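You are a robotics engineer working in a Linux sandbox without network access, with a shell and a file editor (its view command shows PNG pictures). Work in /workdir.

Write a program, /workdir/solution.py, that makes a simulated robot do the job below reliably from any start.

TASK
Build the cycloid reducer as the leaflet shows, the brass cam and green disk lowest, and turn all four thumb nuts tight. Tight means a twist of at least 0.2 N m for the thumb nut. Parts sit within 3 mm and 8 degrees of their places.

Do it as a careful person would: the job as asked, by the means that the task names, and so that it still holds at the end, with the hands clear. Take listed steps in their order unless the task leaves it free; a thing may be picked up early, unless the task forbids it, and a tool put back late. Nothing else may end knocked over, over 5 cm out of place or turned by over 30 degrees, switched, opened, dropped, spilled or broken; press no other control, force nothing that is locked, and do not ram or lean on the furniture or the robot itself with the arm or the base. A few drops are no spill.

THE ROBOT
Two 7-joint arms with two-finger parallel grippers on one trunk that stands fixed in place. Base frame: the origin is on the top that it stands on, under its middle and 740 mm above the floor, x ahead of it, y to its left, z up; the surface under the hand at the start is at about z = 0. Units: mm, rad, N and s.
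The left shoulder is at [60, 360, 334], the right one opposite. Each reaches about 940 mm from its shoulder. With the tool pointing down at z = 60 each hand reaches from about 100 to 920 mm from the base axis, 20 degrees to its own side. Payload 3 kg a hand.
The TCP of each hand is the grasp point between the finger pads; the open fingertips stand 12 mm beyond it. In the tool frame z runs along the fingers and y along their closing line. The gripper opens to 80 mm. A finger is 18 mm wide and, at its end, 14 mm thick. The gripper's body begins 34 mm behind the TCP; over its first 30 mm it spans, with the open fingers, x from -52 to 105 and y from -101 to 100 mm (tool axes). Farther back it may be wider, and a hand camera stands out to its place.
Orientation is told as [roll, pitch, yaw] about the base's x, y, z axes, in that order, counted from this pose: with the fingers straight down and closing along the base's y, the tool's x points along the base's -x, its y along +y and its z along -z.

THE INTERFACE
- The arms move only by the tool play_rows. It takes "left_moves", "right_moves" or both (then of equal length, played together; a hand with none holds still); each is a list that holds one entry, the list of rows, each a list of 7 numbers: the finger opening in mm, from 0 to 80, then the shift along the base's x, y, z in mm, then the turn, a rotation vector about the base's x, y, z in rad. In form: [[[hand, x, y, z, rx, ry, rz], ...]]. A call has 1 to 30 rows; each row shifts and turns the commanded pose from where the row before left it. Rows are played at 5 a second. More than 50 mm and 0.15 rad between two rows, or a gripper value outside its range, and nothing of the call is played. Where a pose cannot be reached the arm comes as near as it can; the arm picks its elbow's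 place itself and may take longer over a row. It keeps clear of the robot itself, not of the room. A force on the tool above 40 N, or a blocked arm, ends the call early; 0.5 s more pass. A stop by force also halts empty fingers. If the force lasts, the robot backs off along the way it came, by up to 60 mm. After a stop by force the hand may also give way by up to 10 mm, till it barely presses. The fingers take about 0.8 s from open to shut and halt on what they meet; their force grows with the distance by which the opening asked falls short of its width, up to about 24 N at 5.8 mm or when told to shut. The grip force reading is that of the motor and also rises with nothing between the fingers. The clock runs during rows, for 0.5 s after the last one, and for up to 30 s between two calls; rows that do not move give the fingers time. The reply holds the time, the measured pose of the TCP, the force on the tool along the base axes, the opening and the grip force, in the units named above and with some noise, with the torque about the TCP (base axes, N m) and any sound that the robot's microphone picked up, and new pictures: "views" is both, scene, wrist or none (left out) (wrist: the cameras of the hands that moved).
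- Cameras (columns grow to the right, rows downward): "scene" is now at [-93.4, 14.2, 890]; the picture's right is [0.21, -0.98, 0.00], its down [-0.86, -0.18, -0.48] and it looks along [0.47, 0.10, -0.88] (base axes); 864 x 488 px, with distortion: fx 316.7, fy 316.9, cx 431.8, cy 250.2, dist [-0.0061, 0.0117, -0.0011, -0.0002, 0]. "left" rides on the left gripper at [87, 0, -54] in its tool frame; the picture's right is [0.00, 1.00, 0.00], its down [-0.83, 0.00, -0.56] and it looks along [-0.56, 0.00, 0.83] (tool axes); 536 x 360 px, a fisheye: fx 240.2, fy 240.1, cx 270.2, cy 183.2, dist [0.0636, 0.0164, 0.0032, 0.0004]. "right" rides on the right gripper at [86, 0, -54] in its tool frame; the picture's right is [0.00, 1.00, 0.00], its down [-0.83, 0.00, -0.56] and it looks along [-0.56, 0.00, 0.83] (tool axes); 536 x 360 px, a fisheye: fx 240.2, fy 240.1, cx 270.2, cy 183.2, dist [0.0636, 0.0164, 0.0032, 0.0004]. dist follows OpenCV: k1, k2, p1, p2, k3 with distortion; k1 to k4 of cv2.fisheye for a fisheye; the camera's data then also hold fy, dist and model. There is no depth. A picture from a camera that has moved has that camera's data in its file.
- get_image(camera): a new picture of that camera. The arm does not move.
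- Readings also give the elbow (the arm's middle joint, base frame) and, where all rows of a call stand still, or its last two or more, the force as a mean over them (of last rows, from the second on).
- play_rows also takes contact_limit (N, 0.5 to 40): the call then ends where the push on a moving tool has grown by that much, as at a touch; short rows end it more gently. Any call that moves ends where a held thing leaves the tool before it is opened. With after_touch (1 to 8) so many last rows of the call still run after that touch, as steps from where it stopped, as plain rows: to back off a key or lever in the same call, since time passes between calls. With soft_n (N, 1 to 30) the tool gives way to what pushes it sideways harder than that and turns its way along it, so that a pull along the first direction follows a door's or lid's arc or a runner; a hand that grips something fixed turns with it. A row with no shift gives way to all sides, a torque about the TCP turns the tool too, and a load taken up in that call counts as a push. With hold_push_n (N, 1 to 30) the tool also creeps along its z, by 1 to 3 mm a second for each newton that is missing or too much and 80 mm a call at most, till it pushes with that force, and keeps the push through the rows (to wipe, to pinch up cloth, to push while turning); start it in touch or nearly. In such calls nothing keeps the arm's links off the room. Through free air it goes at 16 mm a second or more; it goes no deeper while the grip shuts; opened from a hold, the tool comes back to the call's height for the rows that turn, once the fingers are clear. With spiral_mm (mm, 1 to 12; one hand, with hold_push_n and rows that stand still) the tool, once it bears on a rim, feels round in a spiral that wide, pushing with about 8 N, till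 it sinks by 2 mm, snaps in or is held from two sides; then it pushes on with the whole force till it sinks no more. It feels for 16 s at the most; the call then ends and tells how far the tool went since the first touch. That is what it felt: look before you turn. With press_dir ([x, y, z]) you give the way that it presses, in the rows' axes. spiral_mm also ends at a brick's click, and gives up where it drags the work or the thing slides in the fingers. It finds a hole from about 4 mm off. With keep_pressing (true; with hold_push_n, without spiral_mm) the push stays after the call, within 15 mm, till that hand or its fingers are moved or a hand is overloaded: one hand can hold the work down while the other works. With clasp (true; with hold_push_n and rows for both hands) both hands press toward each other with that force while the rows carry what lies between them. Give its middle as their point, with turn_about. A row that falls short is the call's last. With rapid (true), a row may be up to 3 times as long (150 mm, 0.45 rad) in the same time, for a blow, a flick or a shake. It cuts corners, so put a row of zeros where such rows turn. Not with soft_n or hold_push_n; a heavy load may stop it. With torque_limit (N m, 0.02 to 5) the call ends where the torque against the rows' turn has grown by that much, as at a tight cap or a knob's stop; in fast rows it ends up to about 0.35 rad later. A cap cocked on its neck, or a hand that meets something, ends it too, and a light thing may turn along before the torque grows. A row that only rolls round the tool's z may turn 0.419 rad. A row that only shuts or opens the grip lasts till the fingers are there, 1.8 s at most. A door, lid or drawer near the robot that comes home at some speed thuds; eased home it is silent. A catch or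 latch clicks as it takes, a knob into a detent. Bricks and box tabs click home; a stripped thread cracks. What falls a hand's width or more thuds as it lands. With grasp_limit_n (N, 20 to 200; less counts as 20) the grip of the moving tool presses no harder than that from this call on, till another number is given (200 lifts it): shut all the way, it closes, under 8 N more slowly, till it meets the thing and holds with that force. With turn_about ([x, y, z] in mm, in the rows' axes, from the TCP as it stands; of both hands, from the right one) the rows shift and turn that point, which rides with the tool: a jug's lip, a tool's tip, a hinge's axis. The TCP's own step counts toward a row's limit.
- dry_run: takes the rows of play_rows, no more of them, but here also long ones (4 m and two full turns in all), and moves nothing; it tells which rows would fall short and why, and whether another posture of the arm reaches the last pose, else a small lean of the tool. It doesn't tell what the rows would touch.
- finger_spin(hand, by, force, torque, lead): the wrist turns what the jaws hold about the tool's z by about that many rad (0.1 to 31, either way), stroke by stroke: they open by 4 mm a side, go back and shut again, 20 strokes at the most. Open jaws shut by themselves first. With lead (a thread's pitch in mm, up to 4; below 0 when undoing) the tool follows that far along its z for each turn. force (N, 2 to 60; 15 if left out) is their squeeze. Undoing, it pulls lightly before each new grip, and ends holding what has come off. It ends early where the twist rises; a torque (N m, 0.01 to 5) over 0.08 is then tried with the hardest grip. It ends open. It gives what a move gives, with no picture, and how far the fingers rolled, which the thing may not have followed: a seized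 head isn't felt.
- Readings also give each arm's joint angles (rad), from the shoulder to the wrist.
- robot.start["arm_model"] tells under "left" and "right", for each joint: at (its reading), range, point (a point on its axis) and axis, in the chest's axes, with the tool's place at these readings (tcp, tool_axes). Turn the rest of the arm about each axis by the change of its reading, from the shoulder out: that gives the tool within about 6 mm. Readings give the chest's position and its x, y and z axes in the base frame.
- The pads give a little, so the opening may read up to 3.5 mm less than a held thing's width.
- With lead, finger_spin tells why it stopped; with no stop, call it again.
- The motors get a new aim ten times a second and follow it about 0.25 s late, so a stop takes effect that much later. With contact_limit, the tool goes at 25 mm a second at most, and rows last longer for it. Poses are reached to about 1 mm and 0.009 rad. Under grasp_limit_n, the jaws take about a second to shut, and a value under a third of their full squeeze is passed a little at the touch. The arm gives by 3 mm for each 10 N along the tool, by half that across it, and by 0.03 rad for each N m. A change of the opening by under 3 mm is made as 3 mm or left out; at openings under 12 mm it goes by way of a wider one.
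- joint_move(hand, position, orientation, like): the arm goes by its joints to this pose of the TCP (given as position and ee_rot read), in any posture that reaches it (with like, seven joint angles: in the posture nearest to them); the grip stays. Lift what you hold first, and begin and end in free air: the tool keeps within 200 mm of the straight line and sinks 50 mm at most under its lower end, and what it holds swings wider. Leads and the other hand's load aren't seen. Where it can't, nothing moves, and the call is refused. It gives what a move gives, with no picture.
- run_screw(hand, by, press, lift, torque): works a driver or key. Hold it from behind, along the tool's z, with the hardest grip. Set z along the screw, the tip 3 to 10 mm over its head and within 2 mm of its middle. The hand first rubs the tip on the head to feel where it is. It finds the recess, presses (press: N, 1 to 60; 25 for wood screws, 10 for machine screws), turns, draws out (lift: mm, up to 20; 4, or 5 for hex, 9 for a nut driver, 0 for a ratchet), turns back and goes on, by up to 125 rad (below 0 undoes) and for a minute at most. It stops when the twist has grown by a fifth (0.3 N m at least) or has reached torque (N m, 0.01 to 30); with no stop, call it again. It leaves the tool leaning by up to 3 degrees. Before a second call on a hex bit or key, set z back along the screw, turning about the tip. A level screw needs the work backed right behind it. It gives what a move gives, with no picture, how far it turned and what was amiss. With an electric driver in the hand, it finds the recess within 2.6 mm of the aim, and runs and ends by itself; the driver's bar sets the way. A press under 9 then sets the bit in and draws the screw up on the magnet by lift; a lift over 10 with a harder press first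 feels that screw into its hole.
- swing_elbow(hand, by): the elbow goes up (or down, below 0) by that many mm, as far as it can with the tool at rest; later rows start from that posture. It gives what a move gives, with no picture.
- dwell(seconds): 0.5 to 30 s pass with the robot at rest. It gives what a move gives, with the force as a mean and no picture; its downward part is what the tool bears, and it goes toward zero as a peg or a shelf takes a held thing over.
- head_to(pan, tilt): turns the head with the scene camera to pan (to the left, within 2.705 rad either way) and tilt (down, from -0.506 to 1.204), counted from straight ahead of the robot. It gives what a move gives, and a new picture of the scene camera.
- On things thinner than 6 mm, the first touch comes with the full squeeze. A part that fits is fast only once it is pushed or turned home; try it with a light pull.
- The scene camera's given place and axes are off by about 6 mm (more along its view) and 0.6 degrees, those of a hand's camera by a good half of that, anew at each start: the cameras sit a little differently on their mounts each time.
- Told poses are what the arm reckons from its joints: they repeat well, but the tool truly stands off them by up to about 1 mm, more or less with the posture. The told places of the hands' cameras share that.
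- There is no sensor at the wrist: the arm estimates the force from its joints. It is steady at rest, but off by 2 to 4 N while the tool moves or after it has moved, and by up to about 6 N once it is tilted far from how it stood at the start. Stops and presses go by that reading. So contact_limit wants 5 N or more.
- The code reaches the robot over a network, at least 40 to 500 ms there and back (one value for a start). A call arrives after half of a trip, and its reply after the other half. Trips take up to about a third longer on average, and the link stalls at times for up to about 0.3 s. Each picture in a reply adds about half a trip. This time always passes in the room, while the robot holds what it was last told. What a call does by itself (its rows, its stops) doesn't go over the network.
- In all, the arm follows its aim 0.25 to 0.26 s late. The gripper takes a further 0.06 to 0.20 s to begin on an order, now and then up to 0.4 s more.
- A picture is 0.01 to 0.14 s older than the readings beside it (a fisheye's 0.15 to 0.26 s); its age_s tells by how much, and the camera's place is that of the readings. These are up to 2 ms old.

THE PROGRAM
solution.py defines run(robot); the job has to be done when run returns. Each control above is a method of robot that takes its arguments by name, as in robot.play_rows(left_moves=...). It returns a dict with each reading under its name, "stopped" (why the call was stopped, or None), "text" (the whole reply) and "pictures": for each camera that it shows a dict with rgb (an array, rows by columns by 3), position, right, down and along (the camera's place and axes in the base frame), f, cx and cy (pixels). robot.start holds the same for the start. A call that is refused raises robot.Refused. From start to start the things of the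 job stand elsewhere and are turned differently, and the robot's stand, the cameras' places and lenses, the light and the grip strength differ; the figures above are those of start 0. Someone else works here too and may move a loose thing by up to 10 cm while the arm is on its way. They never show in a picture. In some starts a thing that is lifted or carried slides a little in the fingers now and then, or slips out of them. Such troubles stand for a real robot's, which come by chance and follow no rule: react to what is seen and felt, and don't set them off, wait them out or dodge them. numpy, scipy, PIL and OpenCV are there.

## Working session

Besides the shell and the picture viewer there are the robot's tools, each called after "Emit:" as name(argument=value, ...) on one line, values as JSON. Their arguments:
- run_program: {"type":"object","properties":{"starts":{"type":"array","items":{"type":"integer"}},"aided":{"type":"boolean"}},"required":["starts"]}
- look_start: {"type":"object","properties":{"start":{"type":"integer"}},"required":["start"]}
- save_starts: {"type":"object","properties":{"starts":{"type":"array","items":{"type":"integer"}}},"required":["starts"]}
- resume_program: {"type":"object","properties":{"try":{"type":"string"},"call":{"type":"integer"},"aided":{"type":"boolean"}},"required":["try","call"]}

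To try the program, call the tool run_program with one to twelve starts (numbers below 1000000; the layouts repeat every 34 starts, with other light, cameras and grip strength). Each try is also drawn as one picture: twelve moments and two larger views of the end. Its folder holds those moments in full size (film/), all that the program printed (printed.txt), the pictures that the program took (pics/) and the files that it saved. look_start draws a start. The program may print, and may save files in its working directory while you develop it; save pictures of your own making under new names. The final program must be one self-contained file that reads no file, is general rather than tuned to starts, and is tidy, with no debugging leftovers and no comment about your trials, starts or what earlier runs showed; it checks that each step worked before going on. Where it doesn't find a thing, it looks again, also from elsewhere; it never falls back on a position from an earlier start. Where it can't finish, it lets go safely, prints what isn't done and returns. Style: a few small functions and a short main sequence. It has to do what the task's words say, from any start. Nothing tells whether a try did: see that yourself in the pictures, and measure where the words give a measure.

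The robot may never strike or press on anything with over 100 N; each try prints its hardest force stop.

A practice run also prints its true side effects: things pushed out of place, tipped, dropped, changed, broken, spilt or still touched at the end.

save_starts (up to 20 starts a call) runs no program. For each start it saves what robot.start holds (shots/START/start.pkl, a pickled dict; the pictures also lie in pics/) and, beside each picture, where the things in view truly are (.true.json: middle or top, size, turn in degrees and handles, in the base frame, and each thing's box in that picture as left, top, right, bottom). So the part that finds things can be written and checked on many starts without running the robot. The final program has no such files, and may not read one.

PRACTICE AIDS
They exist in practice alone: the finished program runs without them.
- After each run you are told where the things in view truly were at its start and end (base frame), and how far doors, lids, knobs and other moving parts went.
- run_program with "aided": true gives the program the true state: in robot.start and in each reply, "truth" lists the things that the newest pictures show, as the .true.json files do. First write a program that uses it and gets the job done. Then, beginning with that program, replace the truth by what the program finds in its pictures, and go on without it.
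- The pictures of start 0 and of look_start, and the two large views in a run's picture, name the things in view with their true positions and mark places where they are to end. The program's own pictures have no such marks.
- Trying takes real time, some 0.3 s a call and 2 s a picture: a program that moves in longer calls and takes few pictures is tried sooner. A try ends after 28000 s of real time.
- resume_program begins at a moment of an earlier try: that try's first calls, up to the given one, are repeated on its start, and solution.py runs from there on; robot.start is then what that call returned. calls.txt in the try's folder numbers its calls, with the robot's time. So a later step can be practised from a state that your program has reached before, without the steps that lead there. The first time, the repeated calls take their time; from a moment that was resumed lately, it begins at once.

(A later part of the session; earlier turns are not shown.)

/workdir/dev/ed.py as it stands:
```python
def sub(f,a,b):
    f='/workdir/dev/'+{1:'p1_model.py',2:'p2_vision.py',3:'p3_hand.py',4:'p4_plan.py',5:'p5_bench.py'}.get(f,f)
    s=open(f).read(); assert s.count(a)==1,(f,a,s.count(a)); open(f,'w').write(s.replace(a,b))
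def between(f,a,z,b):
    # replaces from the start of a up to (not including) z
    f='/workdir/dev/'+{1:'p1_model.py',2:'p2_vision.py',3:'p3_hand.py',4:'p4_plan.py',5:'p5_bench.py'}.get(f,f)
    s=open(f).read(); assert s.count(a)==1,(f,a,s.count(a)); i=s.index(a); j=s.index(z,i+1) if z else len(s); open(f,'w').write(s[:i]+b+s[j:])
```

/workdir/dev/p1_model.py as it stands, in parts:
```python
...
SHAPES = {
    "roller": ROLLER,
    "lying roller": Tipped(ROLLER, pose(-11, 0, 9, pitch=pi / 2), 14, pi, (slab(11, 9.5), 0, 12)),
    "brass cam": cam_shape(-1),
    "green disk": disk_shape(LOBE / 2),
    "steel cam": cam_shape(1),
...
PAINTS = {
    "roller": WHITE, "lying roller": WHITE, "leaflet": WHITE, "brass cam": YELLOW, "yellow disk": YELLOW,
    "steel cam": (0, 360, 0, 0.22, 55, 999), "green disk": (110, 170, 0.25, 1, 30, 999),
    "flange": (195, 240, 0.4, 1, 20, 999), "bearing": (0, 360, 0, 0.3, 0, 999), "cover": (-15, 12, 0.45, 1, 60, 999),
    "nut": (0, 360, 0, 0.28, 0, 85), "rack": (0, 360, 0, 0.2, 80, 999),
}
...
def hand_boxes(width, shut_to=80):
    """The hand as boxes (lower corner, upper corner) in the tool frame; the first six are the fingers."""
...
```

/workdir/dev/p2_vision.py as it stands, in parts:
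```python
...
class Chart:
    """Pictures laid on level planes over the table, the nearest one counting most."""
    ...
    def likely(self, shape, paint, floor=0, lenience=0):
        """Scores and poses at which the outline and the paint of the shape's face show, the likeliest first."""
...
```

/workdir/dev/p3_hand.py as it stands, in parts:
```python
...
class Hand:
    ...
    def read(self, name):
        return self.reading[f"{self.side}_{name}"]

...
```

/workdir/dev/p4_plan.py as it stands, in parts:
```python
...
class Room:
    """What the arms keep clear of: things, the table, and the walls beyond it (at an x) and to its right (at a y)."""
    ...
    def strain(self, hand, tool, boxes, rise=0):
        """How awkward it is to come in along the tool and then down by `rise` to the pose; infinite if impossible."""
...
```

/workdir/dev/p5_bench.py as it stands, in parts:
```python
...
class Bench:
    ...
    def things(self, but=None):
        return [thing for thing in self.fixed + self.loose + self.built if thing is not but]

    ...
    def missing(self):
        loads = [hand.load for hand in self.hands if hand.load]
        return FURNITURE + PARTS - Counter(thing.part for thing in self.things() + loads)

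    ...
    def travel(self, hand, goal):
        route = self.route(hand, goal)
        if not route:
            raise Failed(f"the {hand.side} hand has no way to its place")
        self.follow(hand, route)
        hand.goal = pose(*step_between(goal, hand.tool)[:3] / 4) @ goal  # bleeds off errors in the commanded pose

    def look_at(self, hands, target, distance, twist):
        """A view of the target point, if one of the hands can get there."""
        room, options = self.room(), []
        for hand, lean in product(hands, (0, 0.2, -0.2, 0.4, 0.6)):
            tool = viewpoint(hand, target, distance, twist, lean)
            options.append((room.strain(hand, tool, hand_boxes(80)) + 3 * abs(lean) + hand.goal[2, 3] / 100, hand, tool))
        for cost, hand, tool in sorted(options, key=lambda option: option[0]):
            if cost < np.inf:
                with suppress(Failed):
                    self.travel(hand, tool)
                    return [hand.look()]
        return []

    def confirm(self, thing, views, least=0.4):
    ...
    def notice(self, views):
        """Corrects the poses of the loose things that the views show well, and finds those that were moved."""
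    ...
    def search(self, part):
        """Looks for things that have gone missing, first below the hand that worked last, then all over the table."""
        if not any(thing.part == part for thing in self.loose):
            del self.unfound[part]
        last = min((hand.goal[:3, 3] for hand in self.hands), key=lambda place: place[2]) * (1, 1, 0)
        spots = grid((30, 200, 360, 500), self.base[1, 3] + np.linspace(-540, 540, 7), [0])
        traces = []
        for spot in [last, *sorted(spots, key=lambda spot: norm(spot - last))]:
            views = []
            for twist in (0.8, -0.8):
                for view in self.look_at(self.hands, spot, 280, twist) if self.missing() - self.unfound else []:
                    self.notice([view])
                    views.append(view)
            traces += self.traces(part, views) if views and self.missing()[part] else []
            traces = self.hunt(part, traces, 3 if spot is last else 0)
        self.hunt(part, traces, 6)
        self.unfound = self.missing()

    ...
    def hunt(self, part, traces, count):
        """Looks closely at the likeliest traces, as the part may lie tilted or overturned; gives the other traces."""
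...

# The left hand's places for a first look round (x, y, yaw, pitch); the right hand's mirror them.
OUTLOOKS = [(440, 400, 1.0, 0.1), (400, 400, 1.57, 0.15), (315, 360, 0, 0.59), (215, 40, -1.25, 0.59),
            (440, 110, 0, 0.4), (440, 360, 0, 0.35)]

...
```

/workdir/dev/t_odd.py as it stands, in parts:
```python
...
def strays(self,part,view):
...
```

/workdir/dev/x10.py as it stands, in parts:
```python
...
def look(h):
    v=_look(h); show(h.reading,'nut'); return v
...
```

```bash
cd /workdir; cat dev/t_odd.py; echo ------; cat dev/t_odd2.py; echo ------; cat dev/t_r4.py; echo ------; cat dev/drop.py; echo -----; cat dev/dbg.py; echo ----; cat dev/off.py; cat dev/ed.py; cat dev/f.sh
```

```text
exec(open('/workdir/dev/off.py').read())
def strays(self,part,view):
    chart=Chart([view],[],2)
    patches,count=label(maximum_filter(~painted(chart.plane(9)[0],TABLE),3))
    out=[]
    for k in range(1,count+1):
        i,j=np.nonzero(patches==k)
        spot=np.array([chart.xs[i].mean(),chart.ys[j].mean(),9]); size=np.sqrt(len(i))/SHAPES[part].radius
        if .5<size<2.5 and view.shows(spot[None],self.things())[0] and all(view.off_sight(spot,o)>o.shape.radius for o in self.loose):
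            out.append((round(size,2),spot.round()))
    return out
import re
for run,part,a,b in [('043_start27','steel cam',268,560),('043_start22','bearing',346,560),('041_start34','flange',490,498),('040_start33','flange',462,468),('040_start34','green disk',372,377)]:
    calls=[int(l.split()[1]) for l in open(f'/workdir/runs/{run}/log.txt') if l.startswith('    pic ')]
    print(run)
    for c in calls:
        if a<=c<=b:
            B,v=view_at(run,c); B.loose=[t for t in B.loose if t.part!=part]; r=strays(B,part,v)
            if r: print('  ',c,r)
------
exec(open('/workdir/dev/off.py').read())
for run,part,far in [('043_start27','steel cam',(271,276)),('043_start22','bearing',(349,352)),('041_start34','flange',(492,497)),('040_start33','flange',(464,467)),('040_start34','green disk',(373,376))]:
    B=view_at(run,far[0])[0]; F=[view_at(run,c)[1] for c in far]; B.loose=[t for t in B.loose if t.part!=part]
    tr=sorted(B.traces(part,F),key=lambda t:-t[0]); print(run,[(round(float(s),2),p.round()) for s,p in tr[:6]])
B=view_at('043_start27',271)[0]
for calls in [(271,276,301),(323,327,330),(333,339,355)]:
    V=[view_at('043_start27',c)[1] for c in calls]
    R=[tilted_pose('steel cam',np.array([418,143,9.]),tilt,V,B.things()) for tilt in (0.1,.5,1,1.5)]
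    print([(round(float(m),2),Thing('steel cam',T).middle.round(),T[:3,2]) for T,m in R])
T=max(R,key=lambda r:r[1])[0]
cv2.imwrite('/workdir/pics/a.png',np.vstack([np.hstack([zoom(view_at('043_start27',c)[1],SHAPES['steel cam'],T,25,6,dots=d) for c in (271,276,301,323,355)]) for d in (0,1)]))
------
exec(open('/workdir/dev/off.py').read())
for run,call in (('043_start2',309),):
    B=load_state(run,call)
    for h in B.hands: h.goal=h.home
    th=[t for t in B.loose if t.part=='roller'][0]; cover=[t for t in B.loose if t.part=='cover'][0]
    t=time.time(); paths=sweeps(B,th,cover); print(len(paths),time.time()-t)
    print([(round(c,1),round(yaw_of(pose(yaw=np.arctan2(*(p[3]-p[2])[1::-1,3]))),2),round(norm((p[3]-p[2])[:2,3])),round(np.arccos(p[2][2,2]),2)) for c,p in paths])
    room=B.room(cover); g=GRIPS['cover'][0]
    for h in B.hands:
      for site in g.sites:
        for pitch in (0,.25,-.25,.5,-.5,.7):
            held=hold('cover',site,pitch,g.depth)
            picks=ways_to(B,room,h,held,cover.shape.equivalents(cover.pose),hand_boxes(24,17),10,FAR)
            W=rakings(B,paths,room,h,held)
            def top(w): return round(min(norm(arm_line(h,T)[0][:2,:2]-(60,-360),axis=1).min() for T in w.path[2:4]))
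            print(h.side,round(yaw_of(site),1),pitch,'pick',[round(p.cost,1) for p in picks[:1]],len(W),[(round(w.cost,1),top(w),round(min(arm_line(h,T)[1] for T in w.path))) for w in W[:4]], 'max top',max([top(w) for w in W]+[0]))
------


# ---- development only: lets parts fall on purpose, to practise finding them again
_CHANCE={'roller':.35,'brass cam':.3,'steel cam':.3,'green disk':.45,'yellow disk':.45,'flange':1,'bearing':.6,'cover':.6,'nut':.4}
def main(robot):
    rng=np.random.default_rng(int(abs(sum(robot.start['left_position'])+3*sum(robot.start['right_position']))*10)+SEED)
    corner=norm(np.subtract(robot.start['left_position'],[484.8, 12.4, 398.4]))<2
    pending=[None]; follow=Bench.follow
    def dropping(b,hand,route):
        if not (hand.load and hand.load.part==pending[0] and _who(3)=='insert'): return follow(b,hand,route)
        pending[0]=None; k=int(rng.integers(1,max(2,len(route)))); follow(b,hand,route[:max(0,k-2)])
        rows=rows_along([hand.goal,*route[max(0,k-2):k]],0,49)+rows_along(route[k-1:k+2],hand.width+10,49)[:3]+[[hand.width+10,0,0,0,0,0,0]]*3
        hand.load=None; hand.play(rows); hand.grip(0); hand.goal=hand.tool; log('    DROP',hand.goal[:3,3],'base',b.base[:3,3]); raise Failed('dropped on purpose')
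    Bench.follow=dropping
    bench=Bench(robot)
    try:
        survey(bench)
        for part in ['roller']*8 if corner else ['roller']*2+ORDER[8:-2]:
            pending[0]=part if not corner and rng.random()<_CHANCE[part] else None
            if not persist(bench,install,part,20): raise Stuck(f'the {part} did not go in')
        print('tight',[persist(bench,tighten,nut,8) for nut in bench.built[-1:] if nut.kind=='nut'])
    except Stuck as e: print('STUCK',e)
    finally: withdraw(bench)
SEED=0
-----


# ---- development logging
import sys as _sys, time as _time
np.set_printoptions(precision=1,suppress=True,linewidth=200,sign=' ')
S6=np.array((1,1,1,57.3,57.3,57.3))
_log=open('log.txt','w'); _print=print; _calls=[0]
def log(*a): _print(*a,file=_log,flush=True)
def print(*a): log('!!',*a); _print(*a)
def _who(k=2): return _sys._getframe(k).f_code.co_name
def _name(shape): return next((k for k,s in SHAPES.items() if s is shape),'BASE' if shape is BASE else '?')
_fit=fit
def fit(shape,guess,views,*a,**k):
    T,m=_fit(shape,guess,views,*a,**k); w=_who()
    if w=='confirm': w+='<'+_who(3)
    if (w!='confirm<notice' or m<.55) and w not in ('calibrate','<genexpr>'): log(f'    fit {w} {_name(shape)} {m:.2f}',step_of(inv(guess)@T)*S6,'at',T[:3,3])
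    return T,m
_best_of=best_of
def best_of(shape,poses,*a,**k):
    T=_best_of(shape,poses,*a,**k); log(f'    best_of {_who()} {_name(shape)} {[i for i,p in enumerate(poses) if p is T]}/{len(poses)}'); return T
_tilted=tilted_pose
def tilted_pose(kind,*a):
    T,m=_tilted(kind,*a); log(f'    tilted {kind} {m:.2f}',Thing(kind,T).middle,f'tilt {np.arccos(T[2,2]):.2f} call {_calls[0]}'); return T,m
def _wrap(name,show=lambda *a:''):
    f=globals()[name]
    def g(*a,**k):
        log(f'  > {name}',show(*a,**k),f'call {_calls[0]}'); t=_time.process_time(); r=f(*a,**k)
        if _time.process_time()-t>25: log(f'  < {name} cpu {_time.process_time()-t:.0f}')
        return r
    globals()[name]=g
import pickle as _pk
def _dump(b):
    T=lambda ts:[(t.kind,t.pose) for t in ts]
    H=[{k:(T([v])[0] if k=='load' and v else v) for k,v in h.__dict__.items() if k not in ('robot','reading','load_views')} for h in b.hands]
    _pk.dump((T(b.fixed),T(b.loose),b.base,b.walls,T(b.built),H),open(f'state_{_calls[0]:04d}.pkl','wb')); return ''
def _restore(robot,data):
    fx,lo,base,walls,bu,H=_pk.loads(data); b=Bench.__new__(Bench); T=lambda ts:[Thing(*t) for t in ts]
    b.fixed,b.loose,b.built,b.base,b.walls,b.tried,b.refused,b.hands,b.unfound=T(fx),T(lo),T(bu),base,walls,[],[],[],Counter()
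    r=robot.dwell(seconds=.5)
    for d in H:
        h=Hand.__new__(Hand); h.__dict__.update(d); h.robot,h.reading,h.load_views=robot,r,[]; h.load=h.load and Thing(*h.load); b.hands.append(h)
    return b
_wrap('install',lambda b,p:p.upper()+_dump(b)); _wrap('put_aside',lambda b,h:f'tilt {np.arccos((inv(resting(h.load))@h.load.pose)[2,2]):.2f}'); _wrap('survey'); _wrap('tighten',lambda b,n,*a:str(n.pose[:3,3])+_dump(b))
_wrap('grasp',lambda b,h,t,g,held:f'{h.side} {t.kind} {t.pose[:3,3]} tilt {np.arccos(min(1,t.pose[2,2])):.2f} grip {[i for i,x in enumerate(GRIPS[t.kind]) if x is g]} polar {polar(h,t.pose@inv(held))*(1,57.3,1,57.3,57.3,57.3)}')
def _state(h): return f"{h.side[0]} {np.array(h.read('position'))} F {np.array(h.read('contact_force'))} w {h.width} el {norm(h.read('elbow')-arm_line(h,h.tool)[0][-1]):.0f} {(h.reading['stopped'] or '')[-110:]}"
def _method(name,show):
    f=getattr(Hand,name)
    def g(h,*a,**k):
        try: r=f(h,*a,**k)
        except Failed: log(f'    {name} FAILED <{_who()}',_state(h),h.read('joint angles')); raise
        s=show(h,r,*a,**k)
        if s is not None: log(f'    {name}',s,_state(h))
        return r
    setattr(Hand,name,g)
_method('feel_to',lambda h,r,g,*a:step_between(g,h.tool)*S6); _method('press_in',lambda *a:''); _method('grip',lambda h,r,w:None if w else '')
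_method('spin',lambda h,r,*a:f"{a} rolled {h.reading['fingers rolled']} twist {polar(h,h.tool)[3]:.2f}"); _method('move',lambda *a,**k:None)
_method('reaches',lambda h,r,p:None if r else f'NO {_who(4)} {p[-1][:3,3]} '+h.robot.last_dry[h.robot.last_dry.find('fall short'):][:120])
class _Robot:
    def __init__(s,r): s._r=r; s.start=r.start; s.Refused=r.Refused
    def __getattr__(s,n):
        def g(**k):
            _calls[0]+=1
            try: r=getattr(s._r,n)(**k)
            except s.Refused as e: log('    REFUSED',n,str(e)[:150]); raise
            if n=='swing_elbow': log('    swing',k['hand'],r[k['hand']+'_joint angles'],r['stopped'])
            if n=='dry_run': s.last_dry=r['text']
            if n=='joint_move': log('    joint_move',k['hand'],r[k['hand']+'_joint angles'],r['stopped'])
            if 'sound' in r or 'thud' in r.get('text','') or 'crack' in r.get('text',''): log('    SOUND',r.get('sound'))
            for c in r.get('pictures',{}): log(f'    pic {_calls[0]} {c}')
            return r
        return g
_run=run
def run(robot):
    import traceback
    try: globals().get('main',_run)(_Robot(robot))
    except Exception: print(traceback.format_exc())
    _print('calls',_calls[0],'cpu',round(_time.process_time()))
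def _resume(robot):
    bench=_restore(robot,STATE); globals()['Bench']=lambda r:bench; globals()['survey']=lambda b:None
    rest=ORDER[len(bench.built):]; _all=list(ORDER)
    class _O(list):
        def __iter__(s): return iter(rest)
    globals()['ORDER']=_O(_all); _run(robot)
----
# offline helpers: exec the library, rebuild Views from saved runs
import pickle,sys,glob,json,time
exec(''.join(open(f).read() for f in sorted(glob.glob('/workdir/dev/p[0-9]_*.py'))))
np.set_printoptions(precision=2,suppress=True,linewidth=170)
def loadpic(p):
    c=json.load(open(p.replace('.png','.json'))); c['rgb']=cv2.imread(p)[:,:,::-1].copy(); return c
class FakeRobot:
    def __init__(s,n): s.start=pickle.load(open(f'/workdir/shots/{n}/start.pkl','rb'))
def mkview(p,h,w=80):
    h.reading=dict(h.reading); h.reading[h.side+'_gripper_width']=w; return View(loadpic(p),h)
def overlay(v,items,k=3,box=None,gain=1.3,others=()):
    im=cv2.resize(np.clip((v.tones**2-8)*gain,0,255).astype('uint8'),None,fx=k,fy=k,interpolation=cv2.INTER_CUBIC)
    for shape,T in items:
        P,_=v.edges(shape,T,others)
        for u in v.project(apply(T,P)): cv2.circle(im,tuple(np.round((u+.5)*k-.5).astype(int)),0 if k<4 else 1,(255,0,255),-1)
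    if box: im=im[box[1]*k:box[3]*k,box[0]*k:box[2]*k]
    return np.ascontiguousarray(im[:,:,::-1])
def state(run):
    return eval([l for f in glob.glob(f'/workdir/runs/{run}*/**/*.txt',recursive=True) for l in open(f) if l.startswith('STATE')][-1][6:])
def strength(v,shape,T,others=()):
    P,t=v.edges(shape,T,others)
    uv,n=v.normals(P,t,T)
    c=norm(sample(v.tones,(uv+.6*n)[None])-sample(v.tones,(uv-.6*n)[None]),axis=-1)[0]
    return np.sqrt(c).mean()
def tune(make,x0,steps,cases,rounds=4):
    # cases: (view,T,spread,others); coordinate search on shape parameters, refitting poses
    x=np.array(x0,float); steps=np.array(steps,float); Ts=[c[1] for c in cases]
    f=lambda x:np.mean([strength(c[0],sh,T,c[3]) for sh in [make(*map(float,x))] for c,T in zip(cases,Ts)])
    for r in range(rounds):
        Ts=[fit(make(*map(float,x)),T,[c[0]],c[2],c[3],reaches=(2,1.5,1.5))[0] for c,T in zip(cases,Ts)]
        for i in range(len(x)):
            ds=np.linspace(-2,2,7)*steps[i]; vals=[f(x+np.eye(len(x))[i]*d) for d in ds]
            x[i]+=ds[np.argmax(vals)]
        steps*=.6; print(x,round(max(vals),3))
    return x,Ts
def zoom(v,shape,T,half,k,others=(),dots=True,gain=1.3):
    u=v.project(apply(T,np.array([0,0,shape.height/2]))).astype(int); u=np.clip(u,half,np.array(v.tones.shape[1::-1])-half)
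    return overlay(v,[(shape,T)] if dots else [],k,(u[0]-half,u[1]-half,u[0]+half,u[1]+half),gain,others)
def load_run(n,run='030'):
    d=glob.glob(f'/workdir/runs/{run}_start{n}')[0]; S=eval(open(d+'/state.txt').read()[6:]); r=FakeRobot(n%34)
    hands=[Hand(r,'left'),Hand(r,'right')]; views=[]
    for h,m,b in zip(hands,S['mount'],S['base']):
        h.mount,h.base=np.array(m),np.array(b)
        views.append([mkview(f,h) for f in sorted(glob.glob(f'{d}/pics/*_{h.side}.png')) if '/000_' not in f])
    return hands,views
def truths(n):
    out=[]
    for f in sorted(glob.glob(f'/workdir/shots/{n}/pics/*.true.json')):
        for t in json.load(open(f))['things']:
            if not any(t['centre']==o['centre'] for o in out): out.append(t)
    return out
L12=[1,18,2,3,6,7,10,13,14,20,24,33]
def load_bench(n):
    B=Bench(FakeRobot(n%34)); fx,lo,B.base,B.walls=pickle.load(open(f'/workdir/dev/bench/bench{n}.pkl','rb'))[:4]; B.fixed=[Thing(*x) for x in fx]; B.loose=[Thing(*x) for x in lo]
    for h in B.hands: h.goal=h.home
    return B
def load_state(run,call=None):
    d=glob.glob(f'/workdir/runs/{run}')[0]; n=int(d.split('start')[-1])
    fs=sorted(glob.glob(d+'/state_*.pkl')); f=fs[0] if call is None else f'{d}/state_{call:04d}.pkl'
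    fx,lo,base,walls,bu,H=pickle.load(open(f,'rb')); B=Bench(FakeRobot(n%34)); T=lambda ts:[Thing(*t) for t in ts]
    B.fixed,B.loose,B.built,B.base,B.walls=T(fx),T(lo),T(bu),base,walls
    for h,x in zip(B.hands,H): h.__dict__.update(x); h.load=h.load and Thing(*h.load)
    B.files=[f for f in sorted(glob.glob(d+'/pics/*.png')) if '/000_' not in f]
    B.view=lambda f,w=80:mkview(f if isinstance(f,str) else glob.glob(f'{d}/pics/{f:03d}_*.png')[0],B.hands['right' in (f if isinstance(f,str) else glob.glob(f'{d}/pics/{f:03d}_*.png')[0])],w)
    return B
def view_at(run,call):
    # the view of the program's call number, with the state of the step that it belongs to
    d=f'/workdir/runs/{run}'; st=max(int(f[-8:-4]) for f in glob.glob(d+'/state_*.pkl') if int(f[-8:-4])<call)
    B=load_state(run,st); L=[]; w={'l':80,'r':80}
    import re
    for l in open(d+'/log.txt'):
        m=re.search(r' ([lr]) \[.* w ([\d.]+) ',l)
        if m: w[m[1]]=float(m[2])
        if l.startswith('    pic '): L.append((int(l.split()[1]),w[l.split()[2][0]]))
    k=[c for c,_ in L].index(call)
    return B,B.view(B.files[k],L[k][1])
def sub(f,a,b):
    f='/workdir/dev/'+{1:'p1_model.py',2:'p2_vision.py',3:'p3_hand.py',4:'p4_plan.py',5:'p5_bench.py'}.get(f,f)
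    s=open(f).read(); assert s.count(a)==1,(f,a,s.count(a)); open(f,'w').write(s.replace(a,b))
def between(f,a,z,b):
    # replaces from the start of a up to (not including) z
    f='/workdir/dev/'+{1:'p1_model.py',2:'p2_vision.py',3:'p3_hand.py',4:'p4_plan.py',5:'p5_bench.py'}.get(f,f)
    s=open(f).read(); assert s.count(a)==1,(f,a,s.count(a)); i=s.index(a); j=s.index(z,i+1) if z else len(s); open(f,'w').write(s[:i]+b+s[j:])
#!/bin/bash
# f.sh RUN START -> filtered log
grep -v "pic \|confirm<discover" /workdir/runs/$1_start$2/log.txt | sed 's/  */ /g;s/l changed by as much as was asked; the commanded pose now lies on the row.s line, as far along as the tool got/TOUCH/;s/ol passed its limit at/HIT/;s/(the readings are from after the stop); the commanded pose is now the measured one//;s/2 (\w* hand): it sank and bears again.*/SANK/' | cut -c1-${W:-190}
```

```bash
cd /workdir; cp -r dev/p[0-9]_*.py dev/old/ 2>/dev/null; mkdir -p dev/old/v6; mv dev/old/p[0-9]_*.py dev/old/v6/; for s in 19 23 26; do echo == $s; dev/f.sh 043 $s | grep -n "GREEN DISK\|check_seat\|DROP\|!!" | cut -c1-170 | head -30; done
```

```text
== 19
23: DROP [ 273.5 74.4 164.7] base [309.2 49.9 -0.5]
24:!! Trying again: dropped on purpose.
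40: best_of check_seat roller [0]/9
41: fit check_seat roller 0.90 [ 0.2 -0.3 -0.4 0.1 -0.1 0. ] at [ 254.3 49.9 77.5]
58: best_of check_seat roller [0]/9
59: fit check_seat roller 0.89 [-0.6 -0.9 1.1 0.2 -0.6 -0.2] at [ 363.4 50.3 77.9]
79: best_of check_seat brass cam [0]/7
80: fit check_seat brass cam 0.89 [-0.4 1. 0.2 -0.6 -0.9 -0. ] at [ 311. 47.4 77.6]
81: > install GREEN DISK call 173
93: DROP [ 296.4 60.1 162.6] base [309.2 49.9 -0.5]
94:!! Trying again: dropped on purpose.
95: > install GREEN DISK call 192
109: best_of check_seat green disk [3]/9
110: fit check_seat green disk 0.33 [-0.4 0.5 -0.9 0.4 2.3 -0.2] at [ 310.6 46.6 86.3]
113: best_of check_seat green disk [3]/9
114: fit check_seat green disk 0.33 [ 0.3 0. -0. -0.9 2.5 -0. ] at [ 310.2 45.9 87.2]
115: best_of check_seat green disk [3]/9
116: fit check_seat green disk 0.33 [ 0.3 0.1 -0. -0.5 2.6 0.1] at [ 310.3 45.9 87.2]
117:!! Trying again: the green disk is not on its seat.
118: > install GREEN DISK call 225
132:!! Trying again: the steel cam was missed.
133: > install GREEN DISK call 254
138:!! Trying again: the steel cam is not quite where it was.
139: > install GREEN DISK call 260
157: > install GREEN DISK call 282
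170: > install GREEN DISK call 304
174:!! Trying again: the green disk cannot be reached from here.
175: > install GREEN DISK call 311
177:!! STUCK the green disk cannot be reached
== 23
23: best_of check_seat roller [0]/9
24: fit check_seat roller 0.67 [-0.4 -0.3 0.3 0. -0. -0.2] at [ 253.1 50.4 78.3]
38: best_of check_seat roller [0]/9
39: fit check_seat roller 0.85 [-0.9 -0.1 1.2 0. -0.8 -0.4] at [ 365.1 50.8 78.4]
58: best_of check_seat brass cam [0]/7
59: fit check_seat brass cam 0.94 [ 0.2 0.4 -0.4 -0.6 0.4 0.3] at [ 310.8 47.3 77.2]
60: > install GREEN DISK call 142
71: DROP [ 297.6 18.9 148.7] base [309.9 50.5 -0.2]
72:!! Trying again: dropped on purpose.
73: > install GREEN DISK call 160
90: > install GREEN DISK call 194
93:!! Trying again: the green disk cannot be reached from here.
94: > install GREEN DISK call 197
96:!! STUCK the green disk cannot be reached
== 26
26: best_of check_seat roller [0]/9
27: fit check_seat roller 0.77 [-1.1 -0.8 0.9 -0.3 -0.6 -0.2] at [ 365.2 -148.6 79.5]
40: DROP [ 314.8 -193.2 180.7] base [ 310. -149.7 0.3]
41:!! Trying again: dropped on purpose.
64:!! Trying again: the roller is not quite where it was.
98: best_of check_seat roller [0]/9
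99: fit check_seat roller 0.94 [-0.4 0.1 -0. 0.2 -0.1 -0.3] at [ 350.2 -110.7 78.2]
113: DROP [ 310.9 -151.8 126.8] base [ 310. -149.7 0.3]
114:!! Trying again: dropped on purpose.
133: best_of check_seat brass cam [0]/7
134: fit check_seat brass cam 0.88 [ 0.2 -0.8 -0.1 1. -0.3 -0.1] at [ 308.6 -153.1 78.3]
135: > install GREEN DISK call 286
139:!! Trying again: the green disk is gone.
140: > install GREEN DISK call 294
153: best_of check_seat green disk [3]/9
154: fit check_seat green disk 0.34 [ 0.2 -0.4 -0.6 0.3 -0.1 0.2] at [ 309.5 -153.4 86.8]
156: best_of check_seat green disk [3]/9
157: fit check_seat green disk 0.30 [ 0.1 -0.1 -0.3 0.8 0.6 -0.6] at [ 309.8 -153.3 87.1]
159: best_of check_seat green disk [3]/9
160: fit check_seat green disk 0.30 [ 0.1 -0.2 -0.3 0.7 0.6 -0.3] at [ 309.8 -153.3 87.2]
161:!! Trying again: the green disk is not on its seat.
162: > install GREEN DISK call 327
185: > install GREEN DISK call 367
196: > install GREEN DISK call 385
198:!! Trying again: the green disk cannot be reached from here.
199: > install GREEN DISK call 387
201:!! STUCK the green disk cannot be reached
```

```bash
cd /workdir; dev/f.sh 043 19 | sed -n 95,131p | cut -c1-170; dev/f.sh 043 23 | sed -n 72,90p | cut -c1-170;  dev/f.sh 043 26 | sed -n 140,170p | cut -c1-170; grep "    pic " runs/043_start26/log.txt | tail -22 | tr '\n' ' '; grep "    pic " runs/043_start19/log.txt | sed -n '38,60p' | tr '\n' ' '
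```

```text
 > install GREEN DISK call 192
 > grasp right green disk [332.6 231.9 -0. ] tilt 0.00 grip [0] polar [681.6 64.7 17. 33.2 0. -0. ] call 197
 feel_to [ 0.1 -0.4 0.3 0.2 0.1 -0.2] r [ 352. 255.5 52.3] F [-0.3 -0.5 0.7] w 46.0 el 25 
 fit confirm<close_in green disk 0.82 [ 0.3 -0.5 -0. 0. 0. 0.1] at [333.8 231.1 -0. ]
 fit confirm<close_in green disk 0.80 [-0.1 0.2 -0.1 0. 0. -0. ] at [333.7 231.3 -0.1]
 feel_to [ 0.5 -0.4 0.4 0.2 0. -0.2] r [ 352.6 255.3 27.3] F [-0.8 0.8 0.3] w 46.0 el 28 
 feel_to [ 0.5 -0.5 -0.1 0.2 0. -0.2] r [ 352.6 255.2 16.8] F [ 0.4 -0.2 0.2] w 46.0 el 28 
 grip r [ 352.5 255.2 16.9] F [ 0.3 -0.2 0.1] w 35.2 el 28 
 fit inspect green disk 0.64 [-0.2 -0.7 -0.6 -0.1 -0. 1.2] at [ 0.1 30.9 17.5]
 fit inspect green disk 0.71 [-0.1 -0. -0.2 0.4 0.2 0.1] at [ 0.1 31. 17.8]
 fit inspect green disk 0.69 [-0.1 -0.1 -0.2 0.3 0.4 0. ] at [ 0.2 31.1 17.7]
 fit inspect green disk 0.69 [-0. -0. -0. 0.1 -0. -0.1] at [ 0.2 31.1 17.7]
 fit true_seat BASE 0.71 [ 1. -0.7 0.6 -0.1 0. -0.4] at [ 310.2 49.2 0.2]
 feel_to [ 0.9 -0.3 0.3 0.4 -0.1 0. ] r [ 323.9 17.8 110.5] F [ 1.9 -0.8 0.2] w 35.2 el 40 
 best_of check_seat green disk [3]/9
 fit check_seat green disk 0.33 [-0.4 0.5 -0.9 0.4 2.3 -0.2] at [ 310.6 46.6 86.3]
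 joint_move right [1.194, 0.056, -0.227, 2.529, 0.019, 0.557, 0.531] None
 joint_move right [0.962, 0.054, 0.002, 2.529, -0.005, 0.557, 0.548] None
 best_of check_seat green disk [3]/9
 fit check_seat green disk 0.33 [ 0.3 0. -0. -0.9 2.5 -0. ] at [ 310.2 45.9 87.2]
 best_of check_seat green disk [3]/9
 fit check_seat green disk 0.33 [ 0.3 0.1 -0. -0.5 2.6 0.1] at [ 310.3 45.9 87.2]
!! Trying again: the green disk is not on its seat.
 > install GREEN DISK call 225
 fit confirm<notice steel cam 0.36 [ 0.5 -0.6 -0. -0. 0. -1.7] at [189.5 36.4 -0. ]
 joint_move right [0.96, -0.093, 0.084, 2.548, 0.014, 0.688, 0.527] None
 tilted green disk 0.84 [ 310.4 45. 89.8] tilt 0.17 call 241
 tilted green disk 0.83 [ 310.4 45. 89.8] tilt 0.17 call 241
 tilted green disk 0.36 [ 308.8 47.7 84.3] tilt 0.63 call 241
 tilted green disk 0.34 [ 302.2 47.1 80.1] tilt 1.03 call 241
 > grasp right steel cam [189.5 36.4 -0. ] tilt 0.00 grip [0] polar [ 417.1 72. 16.3 -136.5 -14.3 0.4] call 242
 feel_to [ 0. 0. 0.9 0. 0. 0. ] r [ 182.6 38.3 51.5] F [ 0.9 0.4 -1. ] w 42.1 el 51 
 fit confirm<close_in steel cam 0.73 [ 0.2 0.2 -0. -0. -0. 2.9] at [188.3 35.7 -0. ]
 fit confirm<close_in steel cam 0.83 [ 0.6 -0.2 -0. 0. -0. -0.4] at [188.8 35.4 -0. ]
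 feel_to [ 0.1 -0.4 0.7 -0.1 0.2 0.2] r [ 188. 35.3 27. ] F [-0.5 -0.6 0. ] w 42.1 el 71 
 feel_to [-0.2 0.1 0.8 -0.2 0.1 0.2] r [ 187.7 35.8 17.1] F [ 0.6 -0.9 0.5] w 42.1 el 72 
 grip r [ 187.7 35.8 17.1] F [ 0.5 -0.9 0.3] w 0.0 el 72 
!! Trying again: dropped on purpose.
 > install GREEN DISK call 160
 joint_move right [0.972, -0.241, 0.049, 2.793, 0.016, 0.593, 0.012] None
 tilted green disk 0.39 [ 308.4 49.1 91.3] tilt 0.02 call 176
 tilted green disk 0.54 [ 308.8 50.8 92. ] tilt 0.19 call 176
 tilted green disk 0.33 [ 299.4 48.4 101.9] tilt 0.97 call 176
 tilted green disk 0.36 [ 303.7 48.7 103. ] tilt 1.47 call 176
 > grasp right cover [449.9 -11.9 -0. ] tilt 0.00 grip [0] polar [ 493.4 36.8 13.7 13.8 0. 0. ] call 177
 feel_to [ 0. 0.5 0.1 -0.1 -0. 0. ] r [455.5 -65.1 48.7] F [-1.8 1.2 -1.3] w 23.9 el 36 
 fit confirm<close_in cover 0.97 [ 0.3 0.1 0. 0. 0. 0. ] at [450.4 -13.1 0. ]
 fit confirm<close_in cover 0.97 [-0.2 -0. 0. 0. 0.1 -0. ] at [450.4 -13. 0.1]
 feel_to [ 0.3 0.7 -0.3 -0.2 -0. 0. ] r [455.8 -65.1 23.3] F [ 0.6 -1. 1. ] w 23.9 el 37 
 feel_to [-0.2 0.3 -0.3 -0.2 -0. 0. ] r [455.3 -65.5 13.3] F [ 0.3 -0.2 -1.4] w 23.9 el 37 
 grip r [455.3 -65.6 13.2] F [ 0.3 -0.5 -0.9] w 17.4 el 37 
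 fit inspect cover 0.98 [ 0.4 -0.2 0.3 -0.2 0.2 0.1] at [-52.5 -0. 12.8]
 > put_aside tilt 0.00 call 188
 feel_to [ 0.1 -0. 0.7 0.3 0.1 -0.3] r [ 419.8 221.9 13. ] F [-1.2 -0.4 2.3] w 17.7 el 20 
 < install cpu 42
 > install GREEN DISK call 194
 > install GREEN DISK call 294
 > grasp left green disk [ 95.6 -114.7 0. ] tilt 0.00 grip [0] polar [489.1 -82.5 17. 18.2 0. -0. ] call 299
 feel_to [-0.7 0.4 0.8 0. -0.1 -0.3] l [ 123.5 -123.6 52.8] F [ 0.5 -2.5 -2.2] w 46.0 el 23 
 fit confirm<close_in green disk 0.80 [-0.1 0. 0. -0. -0. 0. ] at [ 96. -113.1 0.1]
 fit confirm<close_in green disk 0.76 [ 0. 0.4 0. -0. -0. -0. ] at [ 95.6 -113.6 0.1]
 feel_to [-0.1 0.4 0.2 -0. -0.1 -0.3] l [ 124.4 -123.2 27.3] F [-1.1 -3.5 -1.7] w 46.0 el 24 
 feel_to [-0.1 0.6 0.9 0.1 -0.2 -0.3] l [ 124.4 -123. 18. ] F [ 0.5 -3.1 -1. ] w 46.0 el 24 
 grip l [ 124.4 -123. 18. ] F [ 0.3 -3.2 -1. ] w 35.4 el 24 
 fit inspect green disk 0.58 [-0.9 1.1 -0.3 0.1 0. -0.2] at [ 0.7 -30.7 18.2]
 fit inspect green disk 0.72 [ 0.1 -0.4 -0. -0.5 -0.2 0.1] at [ 1.3 -30.7 18.2]
 fit inspect green disk 0.77 [-0. 0.1 0.2 -0. 0.2 -0.1] at [ 1.4 -30.7 18. ]
 fit true_seat BASE 0.70 [ 0.1 -0.4 0.2 0.1 -0.1 -0.3] at [ 310. -150.1 0.4]
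 feel_to [ 0. 0.3 -0.2 -0.3 0.1 -0.2] l [ 321.7 -181.2 110.4] F [-1.6 -1.9 -1.5] w 35.4 el 31 
 best_of check_seat green disk [3]/9
 fit check_seat green disk 0.34 [ 0.2 -0.4 -0.6 0.3 -0.1 0.2] at [ 309.5 -153.4 86.8]
 joint_move left [1.148, 0.387, -0.028, 2.033, 0.012, 0.714, -1.592] None
 best_of check_seat green disk [3]/9
 fit check_seat green disk 0.30 [ 0.1 -0.1 -0.3 0.8 0.6 -0.6] at [ 309.8 -153.3 87.1]
 joint_move left [1.126, 0.312, -0.009, 2.135, 0.01, 0.695, 0.407] None
 best_of check_seat green disk [3]/9
 fit check_seat green disk 0.30 [ 0.1 -0.2 -0.3 0.7 0.6 -0.3] at [ 309.8 -153.3 87.2]
!! Trying again: the green disk is not on its seat.
 > install GREEN DISK call 327
 joint_move left [1.079, 0.304, 0.04, 2.15, -0.019, 0.688, -1.97] None
 tilted green disk 0.90 [ 307.6 -153.8 90.6] tilt 0.15 call 343
 tilted green disk 0.90 [ 307.6 -153.8 90.6] tilt 0.15 call 343
 tilted green disk 0.31 [ 302.7 -150.4 94.7] tilt 0.77 call 343
 tilted green disk 0.26 [ 312.6 -150.2 91.7] tilt 0.91 call 343
 reaches NO choose [ 183.8 -213.7 21. ] fall short: row 7, 8, 9 (row 7: the arm would meet the other arm; short by 28.0 mm and 0.017 rad; another posture of the l [ 301.8
 reaches NO choose [ 186.5 -214.1 21. ] fall short: row 8, 9, 10, 11, 12 (row 8: the arm would meet the other arm; short by 136.0 mm and 0.052 rad; no clear pos l [ 301.8
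 reaches NO choose [ 186.3 -212.8 21. ] fall short: row 7, 8, 9 (row 7: the arm would meet the other arm; short by 214.0 mm and 0.0 rad; another posture of the l [ 301.8 
    pic 294 left     pic 297 left     pic 302 left     pic 304 left     pic 310 left     pic 314 left     pic 319 left     pic 323 left     pic 327 left     pic 331 left     pic 334 left     pic 337 left     pic 340 left     pic 343 left     pic 352 left     pic 354 left     pic 360 left     pic 371 left     pic 373 left     pic 379 left     pic 390 left     pic 394 left     pic 162 right     pic 167 right     pic 173 right     pic 179 right     pic 181 right     pic 187 right     pic 195 right     pic 200 right     pic 202 right     pic 208 right     pic 212 right     pic 217 right     pic 222 right     pic 225 right     pic 228 right     pic 231 right     pic 234 right     pic 238 right     pic 241 right     pic 246 right     pic 248 right     pic 260 right     pic 266 right 
```

```bash
cd /workdir; cat > /tmp/e1.py <<'EOF'
exec(open('/workdir/dev/ed.py').read())
sub(5,"room.strain(hand, tool, hand_boxes(80)) + 3 * abs(lean)","room.strain(hand, tool, hand_boxes(80, 0)) + 3 * abs(lean)")
sub(5,"""                    self.travel(hand, tool)
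                    return [hand.look()]
""","""                    self.travel(hand, tool)
                    hand.aim = 80
                    return [hand.look()]
""")
between(5,"        traces = []\n        for spot in [last","\n\n# The left hand's places",'''        traces, hunted = [], []
        for spot in [last, *sorted(spots, key=lambda spot: norm(spot - last))]:
            views = []
            for twist in (0.8, -0.8):
                for view in self.look_at(self.hands, spot, 280, twist) if self.missing() - self.unfound else []:
                    self.notice([view])
                    views.append(view)
            if views and self.missing()[part]:
                traces += self.traces(part, views)
                self.hunt(part, self.strays(part, views) + sorted(traces, reverse=True)[:3 * (spot is last)], hunted)
        self.hunt(part, sorted(traces, reverse=True)[:9], hunted)
        self.unfound = self.missing()

    def traces(self, part, views):
        """Scores and points at which something of the part's colour and roughly its outline shows, and nothing known."""
        chart, known = Chart(views, self.things(), 2), cKDTree(Room(self.things(), self.walls).points)
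        sightings = [(score, T[:3, 3] + (0, 0, floor + SHAPES[kind].height / 2))
                     for kind, floor in product(PAINTS, (5, 85, 105)) if kind.endswith(part)
                     for score, T in chart.likely(SHAPES[kind], PAINTS[kind], floor, 0.4)]
        return [(score, spot) for score, spot in sightings if norm(spot[:2] - self.base[:2, 3]) < (750 if spot[2] < 80 else 100)
                and spot[0] < self.walls[0] - 30 and known.query(spot)[0] > 3]

''')
EOF
echo; sed -n '/def search/,/^# The left hand/p' dev/p5_bench.py | head -5
```

```text
    def search(self, part):
        """Looks for things that have gone missing, first below the hand that worked last, then all over the table."""
        if not any(thing.part == part for thing in self.loose):
            del self.unfound[part]
        last = min((hand.goal[:3, 3] for hand in self.hands), key=lambda place: place[2]) * (1, 1, 0)
```

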